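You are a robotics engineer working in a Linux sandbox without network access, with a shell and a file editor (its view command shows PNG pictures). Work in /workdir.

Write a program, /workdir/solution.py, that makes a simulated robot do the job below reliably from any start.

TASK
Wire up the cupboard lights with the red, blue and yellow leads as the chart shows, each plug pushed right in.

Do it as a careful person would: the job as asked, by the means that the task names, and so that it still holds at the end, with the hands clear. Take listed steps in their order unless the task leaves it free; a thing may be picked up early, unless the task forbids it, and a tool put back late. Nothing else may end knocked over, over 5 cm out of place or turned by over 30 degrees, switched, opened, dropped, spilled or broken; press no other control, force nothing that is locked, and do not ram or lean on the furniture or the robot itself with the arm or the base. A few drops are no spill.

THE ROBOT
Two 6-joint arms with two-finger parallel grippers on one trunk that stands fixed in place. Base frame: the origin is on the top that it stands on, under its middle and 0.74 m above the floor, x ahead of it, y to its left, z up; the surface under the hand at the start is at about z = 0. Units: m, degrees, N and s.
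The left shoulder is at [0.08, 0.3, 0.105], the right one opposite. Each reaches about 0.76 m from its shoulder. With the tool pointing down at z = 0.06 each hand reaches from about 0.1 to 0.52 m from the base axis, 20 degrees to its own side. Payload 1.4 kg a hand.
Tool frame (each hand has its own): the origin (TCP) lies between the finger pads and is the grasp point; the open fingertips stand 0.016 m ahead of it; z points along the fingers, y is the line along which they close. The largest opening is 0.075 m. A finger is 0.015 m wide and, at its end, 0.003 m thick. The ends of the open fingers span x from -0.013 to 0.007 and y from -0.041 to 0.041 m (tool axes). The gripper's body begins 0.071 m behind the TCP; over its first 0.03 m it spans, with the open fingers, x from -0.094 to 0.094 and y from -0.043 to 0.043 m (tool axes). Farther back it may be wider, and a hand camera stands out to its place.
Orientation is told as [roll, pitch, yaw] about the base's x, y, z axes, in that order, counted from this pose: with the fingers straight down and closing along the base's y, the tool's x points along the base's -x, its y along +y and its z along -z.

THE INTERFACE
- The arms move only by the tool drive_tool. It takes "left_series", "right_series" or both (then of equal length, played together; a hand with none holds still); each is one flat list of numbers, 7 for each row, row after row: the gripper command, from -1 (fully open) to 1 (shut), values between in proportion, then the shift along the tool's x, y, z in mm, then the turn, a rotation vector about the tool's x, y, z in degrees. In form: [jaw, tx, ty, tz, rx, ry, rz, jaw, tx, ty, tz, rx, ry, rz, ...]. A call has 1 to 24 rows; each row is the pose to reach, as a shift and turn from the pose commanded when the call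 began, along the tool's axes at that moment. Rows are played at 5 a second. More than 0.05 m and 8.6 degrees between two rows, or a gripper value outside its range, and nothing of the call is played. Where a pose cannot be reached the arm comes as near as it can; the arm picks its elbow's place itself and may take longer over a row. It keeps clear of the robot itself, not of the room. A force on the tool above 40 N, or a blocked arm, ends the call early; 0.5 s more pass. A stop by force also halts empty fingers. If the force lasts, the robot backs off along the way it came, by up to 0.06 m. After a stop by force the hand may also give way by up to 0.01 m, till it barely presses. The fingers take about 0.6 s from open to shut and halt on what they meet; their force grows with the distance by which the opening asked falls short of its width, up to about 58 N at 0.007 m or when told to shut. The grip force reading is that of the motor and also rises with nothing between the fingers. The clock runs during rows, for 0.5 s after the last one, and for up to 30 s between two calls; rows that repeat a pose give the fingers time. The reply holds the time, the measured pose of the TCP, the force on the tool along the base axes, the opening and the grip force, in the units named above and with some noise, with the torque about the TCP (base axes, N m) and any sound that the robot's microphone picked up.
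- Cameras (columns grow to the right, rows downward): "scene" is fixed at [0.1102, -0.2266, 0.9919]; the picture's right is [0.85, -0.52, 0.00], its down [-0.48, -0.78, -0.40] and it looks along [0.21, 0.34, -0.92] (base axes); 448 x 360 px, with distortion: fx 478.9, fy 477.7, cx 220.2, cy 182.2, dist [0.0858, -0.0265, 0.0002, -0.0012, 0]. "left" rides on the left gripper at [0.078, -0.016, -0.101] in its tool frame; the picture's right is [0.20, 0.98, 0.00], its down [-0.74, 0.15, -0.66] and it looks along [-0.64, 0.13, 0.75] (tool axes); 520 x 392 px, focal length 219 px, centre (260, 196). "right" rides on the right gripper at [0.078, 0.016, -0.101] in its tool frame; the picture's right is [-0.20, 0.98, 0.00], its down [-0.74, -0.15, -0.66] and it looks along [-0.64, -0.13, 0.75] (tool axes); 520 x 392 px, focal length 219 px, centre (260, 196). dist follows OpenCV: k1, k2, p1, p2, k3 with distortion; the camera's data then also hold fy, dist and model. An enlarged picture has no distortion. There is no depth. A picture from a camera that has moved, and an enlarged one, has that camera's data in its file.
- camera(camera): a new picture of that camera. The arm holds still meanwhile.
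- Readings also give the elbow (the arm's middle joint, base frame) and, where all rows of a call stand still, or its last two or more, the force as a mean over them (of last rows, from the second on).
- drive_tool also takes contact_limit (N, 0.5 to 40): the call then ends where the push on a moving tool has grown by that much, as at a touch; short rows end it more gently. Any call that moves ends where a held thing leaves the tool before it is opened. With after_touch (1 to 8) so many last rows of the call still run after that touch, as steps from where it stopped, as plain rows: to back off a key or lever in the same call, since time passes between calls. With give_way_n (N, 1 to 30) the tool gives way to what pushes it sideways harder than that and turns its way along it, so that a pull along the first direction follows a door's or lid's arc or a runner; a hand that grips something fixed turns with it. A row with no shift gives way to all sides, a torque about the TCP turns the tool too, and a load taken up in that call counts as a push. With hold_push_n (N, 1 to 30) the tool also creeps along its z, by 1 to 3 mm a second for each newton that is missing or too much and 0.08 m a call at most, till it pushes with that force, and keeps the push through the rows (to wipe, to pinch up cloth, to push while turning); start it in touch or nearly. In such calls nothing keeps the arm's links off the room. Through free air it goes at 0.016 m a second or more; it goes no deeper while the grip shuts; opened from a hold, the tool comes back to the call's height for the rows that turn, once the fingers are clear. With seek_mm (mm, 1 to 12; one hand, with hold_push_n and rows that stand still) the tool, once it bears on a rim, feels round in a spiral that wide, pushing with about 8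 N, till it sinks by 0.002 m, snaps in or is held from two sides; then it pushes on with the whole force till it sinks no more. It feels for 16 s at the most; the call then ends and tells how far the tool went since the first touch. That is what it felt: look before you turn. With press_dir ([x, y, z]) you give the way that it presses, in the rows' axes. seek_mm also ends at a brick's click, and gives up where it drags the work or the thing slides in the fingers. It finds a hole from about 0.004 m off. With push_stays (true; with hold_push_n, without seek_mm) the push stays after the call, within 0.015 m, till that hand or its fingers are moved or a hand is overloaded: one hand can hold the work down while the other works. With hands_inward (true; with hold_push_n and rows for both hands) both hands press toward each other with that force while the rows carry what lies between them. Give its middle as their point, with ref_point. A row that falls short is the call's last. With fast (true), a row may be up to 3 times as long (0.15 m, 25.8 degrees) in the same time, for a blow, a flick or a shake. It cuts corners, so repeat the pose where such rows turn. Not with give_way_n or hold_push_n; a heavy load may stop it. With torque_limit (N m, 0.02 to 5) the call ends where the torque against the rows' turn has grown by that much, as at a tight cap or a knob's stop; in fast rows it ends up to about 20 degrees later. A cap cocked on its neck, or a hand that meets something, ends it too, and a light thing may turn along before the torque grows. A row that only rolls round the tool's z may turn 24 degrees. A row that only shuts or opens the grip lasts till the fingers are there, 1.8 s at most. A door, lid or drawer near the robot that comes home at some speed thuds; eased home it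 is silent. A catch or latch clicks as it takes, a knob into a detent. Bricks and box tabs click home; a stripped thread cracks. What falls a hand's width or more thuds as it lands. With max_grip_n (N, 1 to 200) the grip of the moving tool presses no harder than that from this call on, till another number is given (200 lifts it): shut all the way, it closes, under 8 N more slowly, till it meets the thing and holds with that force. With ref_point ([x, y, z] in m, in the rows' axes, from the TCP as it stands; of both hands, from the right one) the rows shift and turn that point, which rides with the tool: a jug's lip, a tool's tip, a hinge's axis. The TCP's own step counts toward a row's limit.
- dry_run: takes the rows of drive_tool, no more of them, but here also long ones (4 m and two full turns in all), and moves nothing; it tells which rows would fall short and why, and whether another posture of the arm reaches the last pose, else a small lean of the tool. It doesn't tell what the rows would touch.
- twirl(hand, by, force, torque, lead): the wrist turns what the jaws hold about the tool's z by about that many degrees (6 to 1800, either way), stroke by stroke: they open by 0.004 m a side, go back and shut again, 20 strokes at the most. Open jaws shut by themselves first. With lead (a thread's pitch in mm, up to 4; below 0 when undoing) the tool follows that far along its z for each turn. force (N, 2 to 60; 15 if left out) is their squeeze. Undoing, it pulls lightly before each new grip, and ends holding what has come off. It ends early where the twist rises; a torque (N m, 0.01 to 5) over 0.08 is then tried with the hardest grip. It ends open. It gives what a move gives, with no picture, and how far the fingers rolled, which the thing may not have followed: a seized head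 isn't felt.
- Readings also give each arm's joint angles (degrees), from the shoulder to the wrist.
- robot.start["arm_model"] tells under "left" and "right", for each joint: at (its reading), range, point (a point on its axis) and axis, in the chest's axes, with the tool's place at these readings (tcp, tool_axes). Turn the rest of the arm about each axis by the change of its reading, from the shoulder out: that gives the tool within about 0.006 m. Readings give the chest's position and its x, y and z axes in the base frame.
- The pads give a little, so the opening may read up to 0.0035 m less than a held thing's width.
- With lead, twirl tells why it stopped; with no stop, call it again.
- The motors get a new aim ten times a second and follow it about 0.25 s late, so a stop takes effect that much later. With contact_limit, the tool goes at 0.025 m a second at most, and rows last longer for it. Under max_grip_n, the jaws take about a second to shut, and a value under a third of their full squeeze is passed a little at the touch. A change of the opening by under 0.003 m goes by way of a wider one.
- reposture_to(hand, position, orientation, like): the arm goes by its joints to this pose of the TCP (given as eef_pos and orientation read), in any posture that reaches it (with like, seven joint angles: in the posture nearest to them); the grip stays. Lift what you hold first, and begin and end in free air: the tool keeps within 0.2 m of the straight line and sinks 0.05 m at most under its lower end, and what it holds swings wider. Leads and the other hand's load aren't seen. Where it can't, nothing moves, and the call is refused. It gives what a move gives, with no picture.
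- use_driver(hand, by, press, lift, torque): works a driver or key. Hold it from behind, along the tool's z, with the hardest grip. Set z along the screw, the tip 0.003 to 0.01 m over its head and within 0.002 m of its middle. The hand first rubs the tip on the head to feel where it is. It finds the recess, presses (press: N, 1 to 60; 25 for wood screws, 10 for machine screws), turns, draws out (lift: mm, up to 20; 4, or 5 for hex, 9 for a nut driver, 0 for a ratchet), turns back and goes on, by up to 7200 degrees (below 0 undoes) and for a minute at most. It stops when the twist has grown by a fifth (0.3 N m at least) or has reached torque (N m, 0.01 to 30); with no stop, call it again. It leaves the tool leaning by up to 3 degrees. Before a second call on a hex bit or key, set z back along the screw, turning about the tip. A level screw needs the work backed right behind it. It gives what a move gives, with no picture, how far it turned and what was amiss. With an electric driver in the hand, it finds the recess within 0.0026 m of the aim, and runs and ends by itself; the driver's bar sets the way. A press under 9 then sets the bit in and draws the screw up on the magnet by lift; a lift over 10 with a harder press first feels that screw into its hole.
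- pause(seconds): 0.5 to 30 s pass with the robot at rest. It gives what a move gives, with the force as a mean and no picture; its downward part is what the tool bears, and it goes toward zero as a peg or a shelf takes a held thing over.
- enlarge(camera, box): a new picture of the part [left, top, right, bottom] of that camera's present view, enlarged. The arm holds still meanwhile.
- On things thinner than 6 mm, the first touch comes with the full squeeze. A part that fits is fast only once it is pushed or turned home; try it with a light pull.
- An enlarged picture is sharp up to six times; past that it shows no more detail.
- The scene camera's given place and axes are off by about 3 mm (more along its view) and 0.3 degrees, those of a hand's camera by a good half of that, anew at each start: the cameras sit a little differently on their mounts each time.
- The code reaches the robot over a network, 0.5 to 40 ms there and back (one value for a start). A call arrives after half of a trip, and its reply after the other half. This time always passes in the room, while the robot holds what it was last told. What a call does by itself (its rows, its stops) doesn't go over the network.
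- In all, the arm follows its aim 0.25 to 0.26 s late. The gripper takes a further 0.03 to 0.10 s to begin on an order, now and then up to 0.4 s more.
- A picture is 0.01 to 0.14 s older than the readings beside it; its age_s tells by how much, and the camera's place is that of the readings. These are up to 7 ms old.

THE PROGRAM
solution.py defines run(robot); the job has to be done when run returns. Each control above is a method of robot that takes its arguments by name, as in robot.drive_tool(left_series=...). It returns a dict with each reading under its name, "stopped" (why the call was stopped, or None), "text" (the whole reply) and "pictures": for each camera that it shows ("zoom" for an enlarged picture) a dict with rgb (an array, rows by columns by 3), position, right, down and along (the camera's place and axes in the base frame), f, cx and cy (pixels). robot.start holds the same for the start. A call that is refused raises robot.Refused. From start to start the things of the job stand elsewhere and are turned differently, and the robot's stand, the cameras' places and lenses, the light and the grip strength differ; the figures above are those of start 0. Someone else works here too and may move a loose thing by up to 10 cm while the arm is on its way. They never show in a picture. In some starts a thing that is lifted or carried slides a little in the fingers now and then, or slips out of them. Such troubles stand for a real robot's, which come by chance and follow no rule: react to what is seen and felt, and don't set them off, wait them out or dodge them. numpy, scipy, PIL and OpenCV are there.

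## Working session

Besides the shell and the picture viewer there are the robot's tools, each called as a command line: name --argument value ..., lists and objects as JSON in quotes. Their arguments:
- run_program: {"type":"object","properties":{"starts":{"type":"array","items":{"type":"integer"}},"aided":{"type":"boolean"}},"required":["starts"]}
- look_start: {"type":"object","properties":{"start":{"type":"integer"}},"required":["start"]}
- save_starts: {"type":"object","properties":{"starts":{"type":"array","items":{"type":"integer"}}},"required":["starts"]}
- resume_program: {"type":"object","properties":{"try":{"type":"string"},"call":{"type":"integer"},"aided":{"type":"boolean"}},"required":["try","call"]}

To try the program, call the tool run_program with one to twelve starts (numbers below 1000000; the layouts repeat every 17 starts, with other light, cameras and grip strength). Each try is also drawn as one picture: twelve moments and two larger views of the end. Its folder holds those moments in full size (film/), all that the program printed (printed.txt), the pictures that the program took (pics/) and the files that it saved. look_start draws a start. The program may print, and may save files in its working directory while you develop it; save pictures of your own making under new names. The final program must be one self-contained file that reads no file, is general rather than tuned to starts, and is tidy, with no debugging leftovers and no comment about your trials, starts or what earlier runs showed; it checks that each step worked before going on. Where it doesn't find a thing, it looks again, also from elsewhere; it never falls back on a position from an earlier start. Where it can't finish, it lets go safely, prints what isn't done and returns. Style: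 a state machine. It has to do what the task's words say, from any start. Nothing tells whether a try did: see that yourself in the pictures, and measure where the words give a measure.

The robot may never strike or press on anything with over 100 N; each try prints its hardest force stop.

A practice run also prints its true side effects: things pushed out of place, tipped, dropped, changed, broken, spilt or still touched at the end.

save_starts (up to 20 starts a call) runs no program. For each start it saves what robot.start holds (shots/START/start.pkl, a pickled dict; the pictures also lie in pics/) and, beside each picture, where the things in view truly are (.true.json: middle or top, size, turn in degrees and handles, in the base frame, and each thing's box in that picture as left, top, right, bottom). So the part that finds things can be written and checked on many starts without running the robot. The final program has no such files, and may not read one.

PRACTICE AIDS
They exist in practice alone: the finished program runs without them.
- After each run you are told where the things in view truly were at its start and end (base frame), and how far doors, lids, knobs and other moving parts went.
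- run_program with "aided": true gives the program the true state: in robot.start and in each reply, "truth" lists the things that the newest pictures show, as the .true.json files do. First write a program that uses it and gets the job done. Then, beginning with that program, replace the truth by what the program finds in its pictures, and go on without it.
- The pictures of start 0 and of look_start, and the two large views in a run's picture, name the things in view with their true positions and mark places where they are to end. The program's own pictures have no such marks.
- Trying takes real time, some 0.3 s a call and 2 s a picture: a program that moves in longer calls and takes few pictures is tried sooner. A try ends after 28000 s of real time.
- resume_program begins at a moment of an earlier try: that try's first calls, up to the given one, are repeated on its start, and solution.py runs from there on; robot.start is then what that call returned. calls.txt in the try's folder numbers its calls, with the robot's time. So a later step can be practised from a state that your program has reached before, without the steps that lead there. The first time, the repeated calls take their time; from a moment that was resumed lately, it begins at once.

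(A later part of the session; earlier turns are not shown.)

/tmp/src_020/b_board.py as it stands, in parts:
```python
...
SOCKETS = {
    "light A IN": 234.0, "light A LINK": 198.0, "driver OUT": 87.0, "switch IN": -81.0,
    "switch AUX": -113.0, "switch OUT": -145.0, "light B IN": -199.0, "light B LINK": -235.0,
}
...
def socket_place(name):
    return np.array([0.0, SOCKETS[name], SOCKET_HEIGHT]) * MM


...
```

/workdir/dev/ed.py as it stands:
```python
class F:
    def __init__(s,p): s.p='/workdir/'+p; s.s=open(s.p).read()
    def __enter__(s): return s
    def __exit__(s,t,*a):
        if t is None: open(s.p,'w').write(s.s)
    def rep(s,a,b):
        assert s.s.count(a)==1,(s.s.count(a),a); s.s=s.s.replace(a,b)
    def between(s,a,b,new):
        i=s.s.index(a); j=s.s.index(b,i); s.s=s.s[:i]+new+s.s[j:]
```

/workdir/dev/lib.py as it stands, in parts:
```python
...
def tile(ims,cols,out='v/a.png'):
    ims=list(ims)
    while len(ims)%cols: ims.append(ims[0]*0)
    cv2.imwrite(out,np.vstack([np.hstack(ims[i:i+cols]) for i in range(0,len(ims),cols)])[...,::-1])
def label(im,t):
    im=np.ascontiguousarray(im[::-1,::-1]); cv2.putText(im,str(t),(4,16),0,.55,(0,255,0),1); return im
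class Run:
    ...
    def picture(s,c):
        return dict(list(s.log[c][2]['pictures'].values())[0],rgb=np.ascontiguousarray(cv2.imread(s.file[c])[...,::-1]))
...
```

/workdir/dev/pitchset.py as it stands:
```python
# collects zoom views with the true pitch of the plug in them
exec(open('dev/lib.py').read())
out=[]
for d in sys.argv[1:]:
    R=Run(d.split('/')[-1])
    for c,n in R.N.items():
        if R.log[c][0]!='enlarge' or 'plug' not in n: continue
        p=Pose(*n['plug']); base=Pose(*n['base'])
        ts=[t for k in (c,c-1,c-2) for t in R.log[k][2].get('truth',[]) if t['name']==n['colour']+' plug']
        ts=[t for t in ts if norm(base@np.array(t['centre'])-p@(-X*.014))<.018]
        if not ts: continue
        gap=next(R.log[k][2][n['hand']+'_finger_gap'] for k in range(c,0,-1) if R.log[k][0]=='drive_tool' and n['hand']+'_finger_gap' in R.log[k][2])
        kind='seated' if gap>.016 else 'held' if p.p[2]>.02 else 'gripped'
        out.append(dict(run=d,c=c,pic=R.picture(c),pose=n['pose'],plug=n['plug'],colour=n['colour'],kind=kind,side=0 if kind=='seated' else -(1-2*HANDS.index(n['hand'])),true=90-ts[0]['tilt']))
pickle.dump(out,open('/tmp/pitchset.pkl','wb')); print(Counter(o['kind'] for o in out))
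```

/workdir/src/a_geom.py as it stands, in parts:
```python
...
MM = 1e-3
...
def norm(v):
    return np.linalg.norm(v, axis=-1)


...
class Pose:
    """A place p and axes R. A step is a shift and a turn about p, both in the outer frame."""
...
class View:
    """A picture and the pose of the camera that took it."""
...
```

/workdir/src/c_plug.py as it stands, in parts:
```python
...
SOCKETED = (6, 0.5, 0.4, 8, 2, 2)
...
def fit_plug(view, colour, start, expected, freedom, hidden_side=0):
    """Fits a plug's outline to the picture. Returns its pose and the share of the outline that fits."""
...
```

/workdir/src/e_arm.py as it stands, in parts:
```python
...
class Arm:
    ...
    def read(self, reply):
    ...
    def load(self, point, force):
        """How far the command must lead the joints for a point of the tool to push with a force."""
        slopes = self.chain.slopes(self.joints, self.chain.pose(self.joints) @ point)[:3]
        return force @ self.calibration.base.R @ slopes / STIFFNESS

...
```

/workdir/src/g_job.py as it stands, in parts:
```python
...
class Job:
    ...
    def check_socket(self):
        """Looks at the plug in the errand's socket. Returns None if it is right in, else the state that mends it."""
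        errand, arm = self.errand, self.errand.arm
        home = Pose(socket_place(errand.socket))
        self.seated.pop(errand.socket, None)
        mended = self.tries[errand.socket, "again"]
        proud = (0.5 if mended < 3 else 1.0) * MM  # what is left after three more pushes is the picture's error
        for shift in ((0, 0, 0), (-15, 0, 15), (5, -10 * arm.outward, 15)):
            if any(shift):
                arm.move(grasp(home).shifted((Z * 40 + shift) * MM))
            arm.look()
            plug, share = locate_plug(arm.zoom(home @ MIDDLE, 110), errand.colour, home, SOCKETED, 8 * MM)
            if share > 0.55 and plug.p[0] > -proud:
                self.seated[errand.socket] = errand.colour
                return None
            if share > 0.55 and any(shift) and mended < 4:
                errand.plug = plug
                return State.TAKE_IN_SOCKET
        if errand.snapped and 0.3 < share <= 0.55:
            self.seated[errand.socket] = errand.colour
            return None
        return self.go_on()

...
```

```bash
cd /workdir && for r in 017 018 019 020 023 024; do echo $r $(cat runs/${r}_*/trace.txt | grep -c "STATE AIM -> AIM") / $(cat runs/${r}_*/trace.txt | grep -c "STATE AIM -> PUSH"); done
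python3 dev/pitchset.py runs/022_* runs/023_* runs/024_* && python3 - <<'E'
exec(open('dev/pitchres.py').read().split("if __name__")[0])
rows=[]
for o in S:
    if o['kind']!='seated': continue
    R=o['run']; v=View(o['pic'],Pose(*o['pose'])); p=Pose(*o['plug'])
    name=min(SOCKETS,key=lambda n:norm(socket_place(n)-p.p)); home=Pose(socket_place(name))
    r=[]
    for fr in (SOCKETED,(6,.5,.2,8,1,2),(6,.5,.1,8,3,2)):
        q,sh=fit_plug(v,o['colour'],p,home,fr); r+=[q.p[0]/MM]
    rows.append((R[-12:],o['c'],name,o['true'],*r))
import collections
runs={}
def truth(run,c,name):
    if run not in runs: runs[run]=pickle.load(open('runs/'+run+'/log.pkl','rb'))
    y=SOCKETS[name]*MM+.064
    ts=[t for k in (c,c-1,c-2) for t in runs[run][k][2].get('truth',[]) if 'plug' in t['name'] and abs(t['centre'][1]-y)<.004]
    x=round(ts[0]['centre'][0]*1000); return x+50 if x<330 else x
acc=collections.defaultdict(list)
for r in rows:
    t=truth(*r[:3]); acc[t].append(r[4:])
    if r[4]<-.42: print(r[:4],np.round(r[4:],2),t)
for t in sorted(acc): a=np.array(acc[t]); print(t,len(a),'mean',a.mean(0),'std',a.std(0),'min',a.min(0),'max',a.max(0))
R=Run('024_start139'); ims=[]
for c in sorted(R.N):
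    if R.log[c][0]=='enlarge' and 150<c<200: ims.append(label(R.picture(c)['rgb'],c))
tile(ims[:6],3)
E
```

```text
017 9 / 66
018 5 / 72
019 4 / 72
020 1 / 48
023 0 / 36
024 5 / 48
Counter({'held': 169, 'seated': 162, 'gripped': 103})
('022_start139', 190, 'driver OUT', 6) [-3.97 -3.77 -4.12] 356
('022_start139', 193, 'driver OUT', 6) [-3.83 -3.59 -4.04] 356
('022_start139', 216, 'driver OUT', 3) [-1.61 -1.47 -1.64] 360
('022_start139', 219, 'driver OUT', 3) [-1.55 -1.4  -1.62] 360
('022_start139', 238, 'driver OUT', 1) [-0.54 -0.46 -0.46] 361
('022_start139', 426, 'light A IN', 1) [-1.2  -1.06 -1.28] 360
('022_start139', 429, 'light A IN', 1) [-1.21 -1.07 -1.29] 360
('022_start139', 475, 'driver OUT', 1) [-0.58 -0.5  -0.54] 361
('023_start139', 184, 'driver OUT', 6) [-3.96 -3.75 -4.07] 357
('023_start139', 187, 'driver OUT', 6) [-3.86 -3.61 -4.07] 357
('023_start146', 518, 'driver OUT', 2) [-0.43 -0.3  -0.39] 361
('024_start139', 136, 'switch IN', -1) [-0.48 -0.46 -0.37] 362
('024_start139', 186, 'driver OUT', 2) [-4.16 -4.04 -4.17] 357
('024_start139', 189, 'driver OUT', 2) [-4.12 -4.01 -4.14] 357
('024_start139', 428, 'switch IN', -1) [-0.43 -0.41 -0.34] 362
('024_start146', 530, 'switch IN', 0) [-0.46 -0.48 -0.45] 361
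('024_start148', 353, 'light B LINK', -1) [-0.72 -0.72 -0.58] 362
('024_start148', 356, 'light B LINK', -1) [-0.65 -0.61 -0.56] 362
('024_start148', 379, 'light B LINK', -1) [-0.53 -0.5  -0.48] 362
('024_start148', 382, 'light B LINK', -1) [-0.43 -0.42 -0.39] 362
('024_start150', 486, 'switch OUT', -1) [-0.48 -0.42 -0.47] 362
('024_start150', 496, 'driver OUT', 0) [-0.7  -0.61 -0.71] 362
('024_start152', 375, 'switch OUT', -1) [-0.42 -0.4  -0.37] 362
('024_start156', 472, 'driver OUT', 2) [-0.49 -0.37 -0.5 ] 362
356 2 mean [-3.9  -3.68 -4.08] std [0.07 0.09 0.04] min [-3.97 -3.77 -4.12] max [-3.83 -3.59 -4.04]
357 4 mean [-4.02 -3.85 -4.11] std [0.12 0.18 0.05] min [-4.16 -4.04 -4.17] max [-3.86 -3.61 -4.07]
360 4 mean [-1.39 -1.25 -1.46] std [0.19 0.19 0.17] min [-1.61 -1.47 -1.64] max [-1.2  -1.06 -1.28]
361 34 mean [-0.07  0.07 -0.14] std [0.18 0.22 0.15] min [-0.58 -0.5  -0.54] max [0.11 0.3  0.06]
362 118 mean [-0.16 -0.1  -0.17] std [0.17 0.19 0.16] min [-0.72 -0.72 -0.71] max [0.48 0.5  0.58]
```

View /workdir/v/a.png

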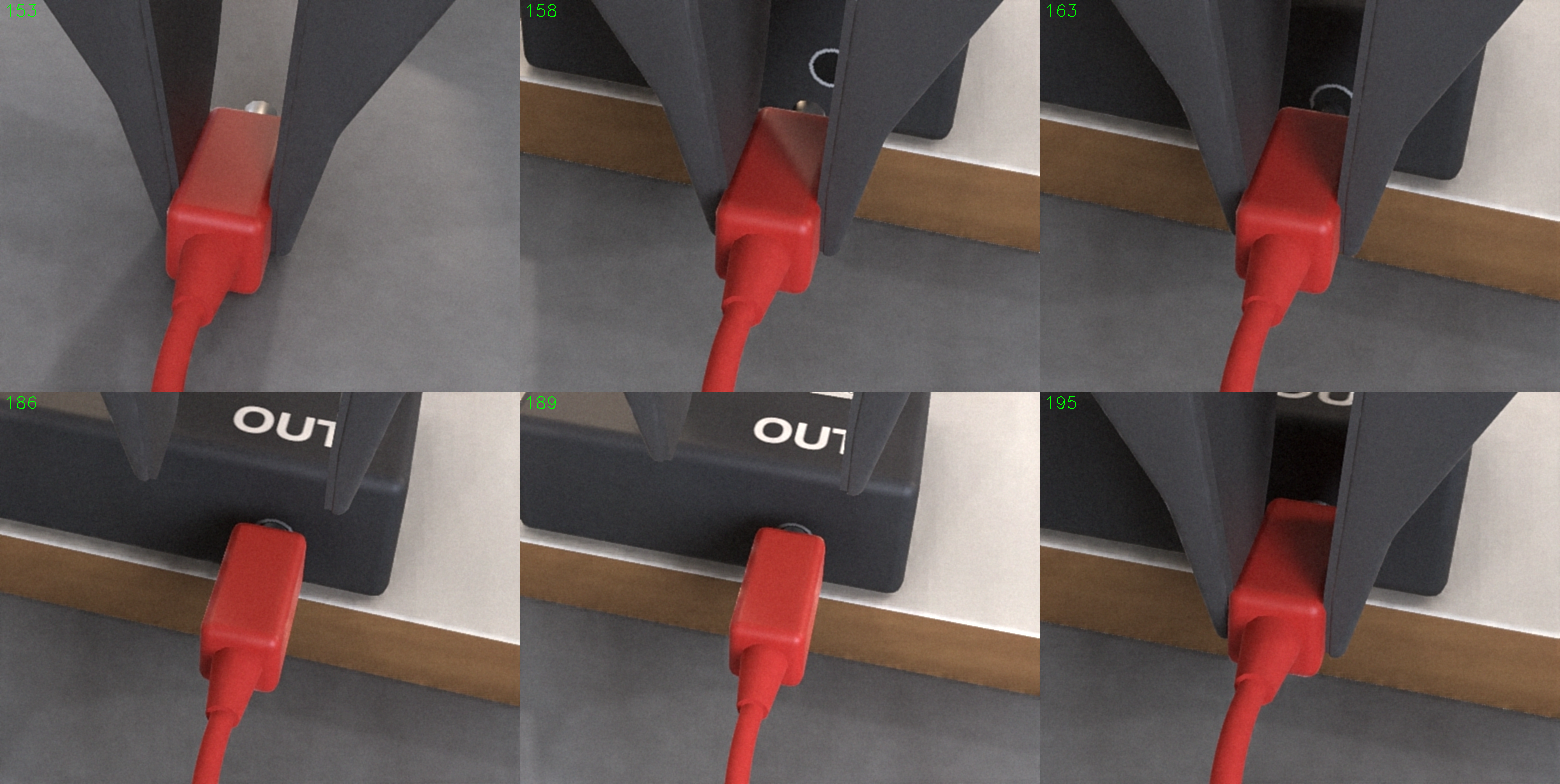

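```bash
cd /workdir && python3 - <<'E'
exec(open('/workdir/dev/ed.py').read())
with F('src/g_job.py') as f:
    f.rep('''        proud = (0.5 if mended < 3 else 1.0) * MM  # what is left after three more pushes is the picture's error
''','''        proud = (0.6 if mended < 3 else 1.0) * MM  # a gap that three more pushes leave is an error of the picture
''')
E
awk 'length>120{print FILENAME":"FNR}' src/*.py; cat src/[a-y]_*.py > solution.py && python3 -c "exec(open('solution.py').read())" && md5sum solution.py && cp solution.py /tmp/final_025.py && grep -c -E "pickle|truth|_tb|open\(" solution.py
```

```text
623b1b3328521591ee0e70fecb651190  solution.py
0
```

run_program --starts '[204,205,206,207,208,209,210,211,212,213,214,215]'

```text
start 204: the program ran to its end; ended at 421 s after 443 calls; force stops 0; side effects: none; picture: runs/025_start204/film.png
truly, at the start (base frame, m): red link lead middle [0.28, 0.033, 0.003]; red plug middle [0.332, 0.148, 0.007], turned -128.0 degrees; red plug middle [0.347, -0.076, 0.007], turned 162.0 degrees; blue link lead middle [0.248, -0.019, 0.005]; blue plug middle [0.319, 0.006, 0.007], turned 162.0 degrees; blue plug middle [0.28, -0.089, 0.007], turned 50.0 degrees; yellow link lead middle [0.2, 0.052, 0.002]; yellow plug middle [0.249, 0.312, 0.007], turned -137.0 degrees; yellow plug middle [0.333, -0.174, 0.007], turned 161.0 degrees; steel face plate middle [0.472, -0.297, 0.04], turned -92.0 degrees; orange cross screwdriver middle [0.341, 0.395, 0.093], turned 0.0 degrees; grid frame middle [0.297, -0.297, 0.04], turned -88.0 degrees; brown fuse carrier middle [0.457, -0.421, 0.016], turned -90.0 degrees; red fuse carrier middle [0.457, -0.465, 0.016], turned -90.0 degrees; brown fuse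 carrier middle [0.513, -0.465, 0.016], turned -90.0 degrees; white fuse module middle [0.302, -0.528, 0.018], turned -85.0 degrees
truly, at the end (base frame, m): red link lead middle [0.292, 0.066, 0.022]; red plug middle [0.362, 0.151, 0.031], turned -91.0 degrees; red plug middle [0.362, -0.017, 0.031], turned -113.0 degrees; blue link lead middle [0.302, -0.108, 0.027]; blue plug middle [0.362, -0.081, 0.031], turned 122.0 degrees; blue plug middle [0.362, -0.135, 0.031], turned 121.0 degrees; yellow link lead middle [0.255, 0.061, 0.01]; yellow plug middle [0.362, 0.298, 0.031], turned -95.0 degrees; yellow plug middle [0.362, -0.171, 0.031], turned 100.0 degrees; orange cross screwdriver middle [0.341, 0.395, 0.093], turned 0.0 degrees; hinge screw middle [0.28, 0.395, 0.018], turned 0.0 degrees; grid frame middle [0.297, -0.297, 0.04], turned -88.0 degrees; steel face plate middle [0.472, -0.297, 0.04], turned -92.0 degrees; brown fuse carrier middle [0.457, -0.421, 0.016], turned -90.0 degrees; red fuse carrier middle [0.513, -0.421, 0.016], turned -90.0 degrees; red fuse carrier middle [0.457, -0.465, 0.016], turned -90.0 degrees
All six plugs are pushed right in.

start 205: the program ran to its end; ended at 485 s after 627 calls; force stops 0; side effects: none; picture: runs/025_start205/film.png
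truly, at the start (base frame, m): red link lead middle [0.24, 0.025, 0.006]; red plug middle [0.299, 0.137, 0.007], turned -64.0 degrees; red plug middle [0.301, -0.087, 0.007], turned 155.0 degrees; blue link lead middle [0.248, -0.089, 0.005]; blue plug middle [0.301, -0.037, 0.007], turned -173.0 degrees; blue plug middle [0.308, -0.14, 0.007], turned 173.0 degrees; yellow link lead middle [0.25, 0.011, 0.002]; yellow plug middle [0.284, 0.274, 0.007], turned -114.0 degrees; yellow plug middle [0.396, -0.206, 0.007], turned 143.0 degrees; steel face plate middle [0.472, -0.297, 0.04], turned -92.0 degrees; orange cross screwdriver middle [0.341, 0.395, 0.093], turned 0.0 degrees; grid frame middle [0.297, -0.297, 0.04], turned -88.0 degrees; brown fuse carrier middle [0.457, -0.421, 0.016], turned -90.0 degrees; hinge screw middle [0.28, 0.395, 0.018], turned 0.0 degrees; red fuse carrier middle [0.457, -0.465, 0.016], turned -90.0 degrees; brown fuse carrier middle [0.513, -0.465, 0.016], turned -90.0 degrees
truly, at the end (base frame, m): red link lead middle [0.292, 0.066, 0.022]; red plug middle [0.362, 0.151, 0.031], turned -76.0 degrees; red plug middle [0.362, -0.017, 0.031], turned 88.0 degrees; blue link lead middle [0.302, -0.108, 0.026]; blue plug middle [0.362, -0.081, 0.031], turned -88.0 degrees; blue plug middle [0.362, -0.135, 0.031], turned -135.0 degrees; yellow link lead middle [0.256, 0.06, 0.01]; yellow plug middle [0.362, 0.298, 0.031], turned -112.0 degrees; yellow plug middle [0.362, -0.171, 0.031], turned 87.0 degrees; orange cross screwdriver middle [0.341, 0.395, 0.093], turned 0.0 degrees; hinge screw middle [0.28, 0.395, 0.018], turned 0.0 degrees; grid frame middle [0.297, -0.297, 0.04], turned -88.0 degrees; steel face plate middle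 [0.472, -0.297, 0.04], turned -92.0 degrees; brown fuse carrier middle [0.457, -0.421, 0.016], turned -90.0 degrees; red fuse carrier middle [0.513, -0.421, 0.016], turned -90.0 degrees; red fuse carrier middle [0.457, -0.465, 0.016], turned -90.0 degrees
All six plugs are pushed right in.

start 206: the program ran to its end; ended at 451 s after 490 calls; force stops 0; side effects: none; picture: runs/025_start206/film.png
truly, at the start (base frame, m): red link lead middle [0.232, 0.146, 0.003]; red plug middle [0.311, 0.245, 0.007], turned -149.0 degrees; red plug middle [0.271, 0.024, 0.007], turned 133.0 degrees; blue link lead middle [0.225, -0.092, 0.003]; blue plug middle [0.282, -0.043, 0.007], turned -143.0 degrees; blue plug middle [0.281, -0.145, 0.007], turned 137.0 degrees; yellow link lead middle [0.217, 0.05, 0.002]; yellow plug middle [0.334, 0.288, 0.007], turned -153.0 degrees; steel face plate middle [0.472, -0.297, 0.04], turned -92.0 degrees; orange cross screwdriver middle [0.341, 0.395, 0.093], turned 0.0 degrees; grid frame middle [0.297, -0.297, 0.04], turned -88.0 degrees; brown fuse carrier middle [0.457, -0.421, 0.016], turned -90.0 degrees; red fuse carrier middle [0.457, -0.465, 0.016], turned -90.0 degrees; brown fuse carrier middle [0.513, -0.465, 0.016], turned -90.0 degrees; wiring chart middle [0.63, 0.12, 0.133], turned -94.0 degrees; appliance switch leaflet middle [0.664, -0.5, 0.133], turned -90.0 degrees
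truly, at the end (base frame, m): red link lead middle [0.292, 0.066, 0.021]; red plug middle [0.362, 0.151, 0.031], turned -66.0 degrees; red plug middle [0.362, -0.017, 0.031], turned 57.0 degrees; blue link lead middle [0.302, -0.108, 0.026]; blue plug middle [0.362, -0.081, 0.031], turned 85.0 degrees; blue plug middle [0.362, -0.135, 0.031], turned 120.0 degrees; yellow link lead middle [0.255, 0.063, 0.01]; yellow plug middle [0.362, 0.298, 0.031], turned -129.0 degrees; yellow plug middle [0.362, -0.171, 0.031], turned 96.0 degrees; orange cross screwdriver middle [0.341, 0.395, 0.093], turned 0.0 degrees; hinge screw middle [0.28, 0.395, 0.018], turned 0.0 degrees; grid frame middle [0.297, -0.297, 0.04], turned -88.0 degrees; steel face plate middle [0.472, -0.297, 0.04], turned -92.0 degrees; brown fuse carrier middle [0.457, -0.421, 0.016], turned -90.0 degrees; red fuse carrier middle [0.513, -0.421, 0.016], turned -90.0 degrees; red fuse carrier middle [0.457, -0.465, 0.016], turned -90.0 degrees
All six plugs are pushed right in.

start 207: the program ran to its end; ended at 408 s after 418 calls; force stops 0; side effects: none; picture: runs/025_start207/film.png
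truly, at the start (base frame, m): red link lead middle [0.207, 0.022, 0.003]; red plug middle [0.246, 0.142, 0.007], turned -148.0 degrees; red plug middle [0.285, -0.079, 0.007], turned 147.0 degrees; blue link lead middle [0.269, 0.006, 0.003]; blue plug middle [0.313, 0.067, 0.007], turned -130.0 degrees; blue plug middle [0.335, -0.034, 0.007], turned 150.0 degrees; yellow link lead middle [0.194, 0.085, 0.002]; yellow plug middle [0.32, 0.318, 0.007], turned -149.0 degrees; yellow plug middle [0.253, -0.171, 0.007], turned 137.0 degrees; steel face plate middle [0.472, -0.297, 0.04], turned -92.0 degrees; orange cross screwdriver middle [0.341, 0.395, 0.093], turned 0.0 degrees; grid frame middle [0.297, -0.297, 0.04], turned -88.0 degrees; brown fuse carrier middle [0.457, -0.421, 0.016], turned -90.0 degrees; red fuse carrier middle [0.457, -0.465, 0.016], turned -90.0 degrees; brown fuse carrier middle [0.513, -0.465, 0.016], turned -90.0 degrees; white fuse module middle [0.302, -0.528, 0.018], turned -85.0 degrees
truly, at the end (base frame, m): red link lead middle [0.292, 0.066, 0.024]; red plug middle [0.362, 0.151, 0.032], turned -135.0 degrees; red plug middle [0.362, -0.017, 0.031], turned 49.0 degrees; blue link lead middle [0.302, -0.108, 0.025]; blue plug middle [0.362, -0.081, 0.031], turned 80.0 degrees; blue plug middle [0.362, -0.135, 0.031], turned 76.0 degrees; yellow link lead middle [0.257, 0.064, 0.01]; yellow plug middle [0.362, 0.298, 0.031], turned -103.0 degrees; yellow plug middle [0.362, -0.171, 0.031], turned 85.0 degrees; orange cross screwdriver middle [0.341, 0.395, 0.093], turned 0.0 degrees; grid frame middle [0.297, -0.297, 0.04], turned -88.0 degrees; hinge screw middle [0.28, 0.395, 0.018], turned 0.0 degrees; steel face plate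 middle [0.472, -0.297, 0.04], turned -92.0 degrees; brown fuse carrier middle [0.457, -0.421, 0.016], turned -90.0 degrees; red fuse carrier middle [0.513, -0.421, 0.016], turned -90.0 degrees; red fuse carrier middle [0.457, -0.465, 0.016], turned -90.0 degrees
All six plugs are pushed right in.

start 208: the program ran to its end; ended at 604 s after 604 calls; force stops 0; side effects: none; picture: runs/025_start208/film.png
truly, at the start (base frame, m): red link lead middle [0.26, 0.144, 0.003]; red plug middle [0.344, 0.238, 0.007], turned -173.0 degrees; red plug middle [0.291, 0.02, 0.007], turned 140.0 degrees; blue link lead middle [0.257, -0.044, 0.005]; blue plug middle [0.331, -0.039, 0.007], turned 157.0 degrees; blue plug middle [0.271, -0.119, 0.007], turned 88.0 degrees; yellow link lead middle [0.298, 0.111, 0.002]; yellow plug middle [0.436, 0.337, 0.007], turned -148.0 degrees; yellow plug middle [0.347, -0.148, 0.007], turned -122.0 degrees; steel face plate middle [0.472, -0.297, 0.04], turned -92.0 degrees; orange cross screwdriver middle [0.341, 0.395, 0.093], turned 0.0 degrees; grid frame middle [0.297, -0.297, 0.04], turned -88.0 degrees; brown fuse carrier middle [0.457, -0.421, 0.016], turned -90.0 degrees; red fuse carrier middle [0.457, -0.465, 0.016], turned -90.0 degrees; brown fuse carrier middle [0.513, -0.465, 0.016], turned -90.0 degrees; wiring chart middle [0.605, 0.13, 0.133], turned -89.0 degrees
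truly, at the end (base frame, m): red link lead middle [0.292, 0.066, 0.023]; red plug middle [0.362, 0.151, 0.031], turned -108.0 degrees; red plug middle [0.362, -0.017, 0.031], turned 129.0 degrees; blue link lead middle [0.302, -0.108, 0.027]; blue plug middle [0.362, -0.081, 0.031], turned 89.0 degrees; blue plug middle [0.362, -0.135, 0.031], turned 84.0 degrees; yellow link lead middle [0.267, 0.072, 0.009]; yellow plug middle [0.362, 0.298, 0.031], turned -94.0 degrees; yellow plug middle [0.362, -0.171, 0.031], turned 87.0 degrees; orange cross screwdriver middle [0.341, 0.395, 0.093], turned 0.0 degrees; grid frame middle [0.297, -0.297, 0.04], turned -88.0 degrees; hinge screw middle [0.28, 0.395, 0.018], turned 0.0 degrees; steel face plate middle [0.472, -0.297, 0.04], turned -92.0 degrees; brown fuse carrier middle [0.457, -0.421, 0.016], turned -90.0 degrees; red fuse carrier middle [0.513, -0.421, 0.016], turned -90.0 degrees; red fuse carrier middle [0.457, -0.465, 0.016], turned -90.0 degrees
All six plugs are pushed right in.

start 209: the program ran to its end; ended at 465 s after 467 calls; force stops 0; side effects: none; picture: runs/025_start209/film.png
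truly, at the start (base frame, m): red link lead middle [0.201, 0.147, 0.003]; red plug middle [0.281, 0.244, 0.007], turned -151.0 degrees; red plug middle [0.238, 0.024, 0.007], turned 135.0 degrees; blue link lead middle [0.265, 0.072, 0.003]; blue plug middle [0.331, 0.107, 0.007], turned -160.0 degrees; blue plug middle [0.307, 0.007, 0.007], turned 128.0 degrees; yellow link lead middle [0.19, 0.059, 0.002]; yellow plug middle [0.243, 0.319, 0.007], turned -138.0 degrees; yellow plug middle [0.32, -0.169, 0.007], turned 161.0 degrees; steel face plate middle [0.472, -0.297, 0.04], turned -92.0 degrees; orange cross screwdriver middle [0.341, 0.395, 0.093], turned 0.0 degrees; grid frame middle [0.297, -0.297, 0.04], turned -88.0 degrees; brown fuse carrier middle [0.457, -0.421, 0.016], turned -90.0 degrees; red fuse carrier middle [0.457, -0.465, 0.016], turned -90.0 degrees; brown fuse carrier middle [0.513, -0.465, 0.016], turned -90.0 degrees; white fuse module middle [0.302, -0.528, 0.018], turned -85.0 degrees
truly, at the end (base frame, m): red link lead middle [0.292, 0.066, 0.023]; red plug middle [0.362, 0.151, 0.031], turned -108.0 degrees; red plug middle [0.362, -0.017, 0.031], turned 105.0 degrees; blue link lead middle [0.302, -0.108, 0.025]; blue plug middle [0.362, -0.081, 0.031], turned 92.0 degrees; blue plug middle [0.362, -0.135, 0.031], turned 70.0 degrees; yellow link lead middle [0.255, 0.061, 0.01]; yellow plug middle [0.362, 0.298, 0.031], turned -76.0 degrees; yellow plug middle [0.362, -0.171, 0.031], turned 118.0 degrees; orange cross screwdriver middle [0.341, 0.395, 0.093], turned 0.0 degrees; hinge screw middle [0.28, 0.395, 0.018], turned 0.0 degrees; grid frame middle [0.297, -0.297, 0.04], turned -88.0 degrees; steel face plate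 middle [0.472, -0.297, 0.04], turned -92.0 degrees; brown fuse carrier middle [0.457, -0.421, 0.016], turned -90.0 degrees; red fuse carrier middle [0.513, -0.421, 0.016], turned -90.0 degrees; red fuse carrier middle [0.457, -0.465, 0.016], turned -90.0 degrees
All six plugs are pushed right in.

start 210: the program ran to its end; ended at 372 s after 390 calls; force stops 0; side effects: none; picture: runs/025_start210/film.png
truly, at the start (base frame, m): red link lead middle [0.262, 0.148, 0.003]; red plug middle [0.343, 0.244, 0.007], turned -151.0 degrees; red plug middle [0.298, 0.024, 0.007], turned 135.0 degrees; blue link lead middle [0.237, -0.083, 0.003]; blue plug middle [0.3, -0.043, 0.007], turned -152.0 degrees; blue plug middle [0.284, -0.144, 0.007], turned 129.0 degrees; yellow link lead middle [0.177, 0.013, 0.002]; yellow plug middle [0.291, -0.224, 0.007], turned 156.0 degrees; steel face plate middle [0.472, -0.297, 0.04], turned -92.0 degrees; orange cross screwdriver middle [0.341, 0.395, 0.093], turned 0.0 degrees; grid frame middle [0.297, -0.297, 0.04], turned -88.0 degrees; brown fuse carrier middle [0.457, -0.421, 0.016], turned -90.0 degrees; red fuse carrier middle [0.457, -0.465, 0.016], turned -90.0 degrees; brown fuse carrier middle [0.513, -0.465, 0.016], turned -90.0 degrees; wiring chart middle [0.615, 0.19, 0.133], turned -96.0 degrees; white fuse module middle [0.302, -0.528, 0.018], turned -85.0 degrees
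truly, at the end (base frame, m): red link lead middle [0.292, 0.066, 0.022]; red plug middle [0.362, 0.151, 0.031], turned -84.0 degrees; red plug middle [0.362, -0.017, 0.031], turned 93.0 degrees; blue link lead middle [0.302, -0.108, 0.026]; blue plug middle [0.362, -0.081, 0.031], turned 36.0 degrees; blue plug middle [0.362, -0.135, 0.031], turned -153.0 degrees; yellow link lead middle [0.255, 0.065, 0.01]; yellow plug middle [0.362, 0.298, 0.031], turned -95.0 degrees; yellow plug middle [0.362, -0.171, 0.031], turned 162.0 degrees; orange cross screwdriver middle [0.341, 0.395, 0.093], turned 0.0 degrees; grid frame middle [0.297, -0.297, 0.04], turned -88.0 degrees; hinge screw middle [0.28, 0.395, 0.018], turned 0.0 degrees; steel face plate middle [0.472, -0.297, 0.04], turned -92.0 degrees; brown fuse carrier middle [0.457, -0.421, 0.016], turned -90.0 degrees; wiring chart middle [0.615, 0.19, 0.133], turned -96.0 degrees; red fuse carrier middle [0.513, -0.421, 0.016], turned -90.0 degrees
All six plugs are pushed right in.

start 211: the program ran to its end; ended at 458 s after 460 calls; force stops 0; side effects: none; picture: runs/025_start211/film.png
truly, at the start (base frame, m): red link lead middle [0.216, 0.002, 0.003]; red plug middle [0.236, 0.127, 0.007], turned -169.0 degrees; red plug middle [0.309, -0.086, 0.007], turned 168.0 degrees; blue link lead middle [0.234, -0.099, 0.004]; blue plug middle [0.273, -0.035, 0.007], turned -159.0 degrees; blue plug middle [0.303, -0.134, 0.007], turned 95.0 degrees; yellow link lead middle [0.191, 0.07, 0.002]; yellow plug middle [0.276, 0.322, 0.007], turned -134.0 degrees; yellow plug middle [0.298, -0.171, 0.007], turned 157.0 degrees; steel face plate middle [0.472, -0.297, 0.04], turned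 -92.0 degrees; orange cross screwdriver middle [0.341, 0.395, 0.093], turned 0.0 degrees; grid frame middle [0.297, -0.297, 0.04], turned -88.0 degrees; brown fuse carrier middle [0.457, -0.421, 0.016], turned -90.0 degrees; red fuse carrier middle [0.513, -0.421, 0.016], turned -90.0 degrees; red fuse carrier middle [0.457, -0.465, 0.016], turned -90.0 degrees; brown fuse carrier middle [0.513, -0.465, 0.016], turned -90.0 degrees
truly, at the end (base frame, m): red link lead middle [0.292, 0.066, 0.023]; red plug middle [0.362, 0.151, 0.032], turned -127.0 degrees; red plug middle [0.362, -0.017, 0.031], turned 89.0 degrees; blue link lead middle [0.302, -0.108, 0.026]; blue plug middle [0.362, -0.081, 0.031], turned -97.0 degrees; blue plug middle [0.362, -0.135, 0.031], turned -167.0 degrees; yellow link lead middle [0.256, 0.065, 0.01]; yellow plug middle [0.362, 0.298, 0.031], turned -91.0 degrees; yellow plug middle [0.362, -0.171, 0.031], turned 91.0 degrees; orange cross screwdriver middle [0.341, 0.395, 0.093], turned 0.0 degrees; grid frame middle [0.297, -0.297, 0.04], turned -88.0 degrees; hinge screw middle [0.28, 0.395, 0.018], turned 0.0 degrees; steel face plate middle [0.472, -0.297, 0.04], turned -92.0 degrees; brown fuse carrier middle [0.457, -0.421, 0.016], turned -90.0 degrees; red fuse carrier middle [0.513, -0.421, 0.016], turned -90.0 degrees; red fuse carrier middle [0.457, -0.465, 0.016], turned -90.0 degrees
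All six plugs are pushed right in.

start 212: the program ran to its end; ended at 498 s after 494 calls; force stops 0; side effects: none; picture: runs/025_start212/film.png
truly, at the start (base frame, m): red link lead middle [0.255, 0.166, 0.003]; red plug middle [0.343, 0.255, 0.007], turned -153.0 degrees; red plug middle [0.28, 0.04, 0.007], turned 128.0 degrees; blue link lead middle [0.264, -0.082, 0.003]; blue plug middle [0.323, -0.035, 0.007], turned -145.0 degrees; blue plug middle [0.318, -0.138, 0.007], turned 134.0 degrees; yellow link lead middle [0.253, 0.154, 0.003]; yellow plug middle [0.4, 0.394, 0.007], turned -175.0 degrees; yellow plug middle [0.287, -0.086, 0.007], turned 164.0 degrees; steel face plate middle [0.472, -0.297, 0.04], turned -92.0 degrees; orange cross screwdriver middle [0.341, 0.395, 0.093], turned 0.0 degrees; grid frame middle [0.297, -0.297, 0.04], turned -88.0 degrees; brown fuse carrier middle [0.457, -0.421, 0.016], turned -90.0 degrees; red fuse carrier middle [0.457, -0.465, 0.016], turned -90.0 degrees; brown fuse carrier middle [0.513, -0.465, 0.016], turned -90.0 degrees; wiring chart middle [0.639, 0.119, 0.133], turned -85.0 degrees
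truly, at the end (base frame, m): red link lead middle [0.292, 0.066, 0.021]; red plug middle [0.362, 0.151, 0.031], turned -89.0 degrees; red plug middle [0.362, -0.017, 0.031], turned 66.0 degrees; blue link lead middle [0.302, -0.108, 0.026]; blue plug middle [0.362, -0.081, 0.031], turned 75.0 degrees; blue plug middle [0.362, -0.135, 0.031], turned 114.0 degrees; yellow link lead middle [0.26, 0.045, 0.01]; yellow plug middle [0.362, 0.298, 0.031], turned -75.0 degrees; yellow plug middle [0.362, -0.171, 0.031], turned 39.0 degrees; orange cross screwdriver middle [0.341, 0.395, 0.093], turned 0.0 degrees; grid frame middle [0.297, -0.297, 0.04], turned -88.0 degrees; hinge screw middle [0.28, 0.395, 0.018], turned 0.0 degrees; steel face plate middle [0.472, -0.297, 0.04], turned -92.0 degrees; brown fuse carrier middle [0.457, -0.421, 0.016], turned -90.0 degrees; red fuse carrier middle [0.513, -0.421, 0.016], turned -90.0 degrees; red fuse carrier middle [0.457, -0.465, 0.016], turned -90.0 degrees
All six plugs are pushed right in.

start 213: the program ran to its end; ended at 490 s after 714 calls; force stops 0; side effects: none; picture: runs/025_start213/film.png
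truly, at the start (base frame, m): red link lead middle [0.239, -0.017, 0.004]; red plug middle [0.233, 0.108, 0.007], turned -42.0 degrees; red plug middle [0.35, -0.084, 0.007], turned -176.0 degrees; blue link lead middle [0.253, -0.083, 0.005]; blue plug middle [0.3, -0.024, 0.007], turned -165.0 degrees; blue plug middle [0.317, -0.126, 0.007], turned 93.0 degrees; yellow link lead middle [0.288, -0.003, 0.002]; yellow plug middle [0.348, 0.255, 0.007], turned -129.0 degrees; yellow plug middle [0.413, -0.234, 0.007], turned 150.0 degrees; steel face plate middle [0.472, -0.297, 0.04], turned -92.0 degrees; orange cross screwdriver middle [0.341, 0.395, 0.093], turned 0.0 degrees; grid frame middle [0.297, -0.297, 0.04], turned -88.0 degrees; brown fuse carrier middle [0.457, -0.421, 0.016], turned -90.0 degrees; red fuse carrier middle [0.513, -0.421, 0.016], turned -90.0 degrees; red fuse carrier middle [0.457, -0.465, 0.016], turned -90.0 degrees; brown fuse carrier middle [0.513, -0.465, 0.016], turned -90.0 degrees
truly, at the end (base frame, m): red link lead middle [0.292, 0.066, 0.022]; red plug middle [0.362, 0.151, 0.031], turned -117.0 degrees; red plug middle [0.362, -0.017, 0.031], turned 31.0 degrees; blue link lead middle [0.302, -0.106, 0.025]; blue plug middle [0.362, -0.081, 0.031], turned 22.0 degrees; blue plug middle [0.362, -0.135, 0.031], turned 98.0 degrees; yellow link lead middle [0.257, 0.059, 0.01]; yellow plug middle [0.362, 0.298, 0.031], turned -63.0 degrees; yellow plug middle [0.362, -0.171, 0.031], turned 105.0 degrees; orange cross screwdriver middle [0.341, 0.395, 0.093], turned 0.0 degrees; grid frame middle [0.297, -0.297, 0.04], turned -88.0 degrees; hinge screw middle [0.28, 0.395, 0.018], turned 0.0 degrees; steel face plate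 middle [0.472, -0.297, 0.04], turned -92.0 degrees; brown fuse carrier middle [0.457, -0.421, 0.016], turned -90.0 degrees; red fuse carrier middle [0.513, -0.421, 0.016], turned -90.0 degrees; red fuse carrier middle [0.457, -0.465, 0.016], turned -90.0 degrees
All six plugs are pushed right in.

start 214: the program ran to its end; ended at 461 s after 569 calls; force stops 0; side effects: none; picture: runs/025_start214/film.png
truly, at the start (base frame, m): red link lead middle [0.156, 0.136, 0.003]; red plug middle [0.236, 0.233, 0.007], turned -9.0 degrees; blue plug middle [0.283, 0.036, 0.007], turned -14.0 degrees; blue plug middle [0.282, -0.067, 0.007], turned 65.0 degrees; yellow link lead middle [0.219, 0.042, 0.004]; yellow plug middle [0.274, 0.289, 0.007], turned -9.0 degrees; steel face plate middle [0.422, -0.297, 0.04], turned -92.0 degrees; orange cross screwdriver middle [0.291, 0.395, 0.093], turned 0.0 degrees; brown fuse carrier middle [0.407, -0.421, 0.016], turned -90.0 degrees; grid frame middle [0.247, -0.297, 0.04], turned -88.0 degrees; red fuse carrier middle [0.463, -0.421, 0.016], turned -90.0 degrees; red fuse carrier middle [0.407, -0.465, 0.016], turned -90.0 degrees; wiring chart middle [0.567, 0.167, 0.133], turned -87.0 degrees; brown fuse carrier middle [0.463, -0.465, 0.016], turned -90.0 degrees; appliance switch leaflet middle [0.614, -0.5, 0.133], turned -90.0 degrees; blue switch module middle [0.175, -0.528, 0.02], turned -94.0 degrees
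truly, at the end (base frame, m): red link lead middle [0.243, 0.067, 0.019]; red plug middle [0.312, 0.151, 0.031], turned -87.0 degrees; red plug middle [0.312, -0.017, 0.031], turned 44.0 degrees; blue link lead middle [0.252, -0.108, 0.026]; blue plug middle [0.312, -0.081, 0.031], turned 66.0 degrees; blue plug middle [0.312, -0.135, 0.031], turned 146.0 degrees; yellow link lead middle [0.257, 0.061, 0.017]; yellow plug middle [0.312, 0.298, 0.031], turned -69.0 degrees; yellow plug middle [0.312, -0.171, 0.031], turned 110.0 degrees; orange cross screwdriver middle [0.291, 0.395, 0.093], turned 0.0 degrees; grid frame middle [0.247, -0.297, 0.04], turned -88.0 degrees; hinge screw middle [0.23, 0.395, 0.018], turned 0.0 degrees; steel face plate middle [0.422, -0.297, 0.04], turned -92.0 degrees; brown fuse carrier middle [0.407, -0.421, 0.016], turned -90.0 degrees; red fuse carrier middle [0.463, -0.421, 0.016], turned -90.0 degrees; wiring chart middle [0.567, 0.167, 0.133], turned -87.0 degrees
All six plugs are pushed right in.

start 215: the program ran to its end; ended at 403 s after 409 calls; force stops 0; side effects: none; picture: runs/025_start215/film.png
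truly, at the start (base frame, m): red link lead middle [0.225, 0.156, 0.003]; red plug middle [0.281, 0.269, 0.007], turned 62.0 degrees; red plug middle [0.289, 0.044, 0.007], turned -16.0 degrees; blue link lead middle [0.248, -0.088, 0.003]; blue plug middle [0.306, -0.04, 0.007], turned -24.0 degrees; blue plug middle [0.302, -0.143, 0.007], turned -7.0 degrees; yellow link lead middle [0.273, 0.048, 0.007]; yellow plug middle [0.35, 0.288, 0.007], turned 129.0 degrees; yellow plug middle [0.369, -0.205, 0.007], turned -34.0 degrees; steel face plate middle [0.472, -0.297, 0.04], turned -92.0 degrees; orange cross screwdriver middle [0.341, 0.395, 0.093], turned 0.0 degrees; grid frame middle [0.297, -0.297, 0.04], turned -88.0 degrees; brown fuse carrier middle [0.457, -0.421, 0.016], turned -90.0 degrees; red fuse carrier middle [0.457, -0.465, 0.016], turned -90.0 degrees; brown fuse carrier middle [0.513, -0.465, 0.016], turned -90.0 degrees; white fuse module middle [0.302, -0.528, 0.018], turned -85.0 degrees
truly, at the end (base frame, m): red link lead middle [0.292, 0.066, 0.022]; red plug middle [0.362, 0.151, 0.031], turned -106.0 degrees; red plug middle [0.362, -0.017, 0.031], turned 89.0 degrees; blue link lead middle [0.302, -0.108, 0.025]; blue plug middle [0.362, -0.081, 0.031], turned 88.0 degrees; blue plug middle [0.362, -0.135, 0.031], turned 31.0 degrees; yellow link lead middle [0.259, 0.073, 0.012]; yellow plug middle [0.362, 0.298, 0.031], turned -88.0 degrees; yellow plug middle [0.362, -0.171, 0.031], turned 101.0 degrees; orange cross screwdriver middle [0.341, 0.395, 0.093], turned 0.0 degrees; hinge screw middle [0.28, 0.395, 0.018], turned 0.0 degrees; grid frame middle [0.297, -0.297, 0.04], turned -88.0 degrees; steel face plate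 middle [0.472, -0.297, 0.04], turned -92.0 degrees; brown fuse carrier middle [0.457, -0.421, 0.016], turned -90.0 degrees; red fuse carrier middle [0.513, -0.421, 0.016], turned -90.0 degrees; red fuse carrier middle [0.457, -0.465, 0.016], turned -90.0 degrees
All six plugs are pushed right in.
```

```bash
cd /workdir && md5sum solution.py /tmp/final_025.py && wc -l solution.py && ls runs | tail -15 && grep -n -i -E "truth|open\(|pickle|debug|trial" solution.py | head -20
```

```text
623b1b3328521591ee0e70fecb651190  solution.py
623b1b3328521591ee0e70fecb651190  /tmp/final_025.py
1590 solution.py
024_start151
024_start152
024_start156
025_start204
025_start205
025_start206
025_start207
025_start208
025_start209
025_start210
025_start211
025_start212
025_start213
025_start214
025_start215
```

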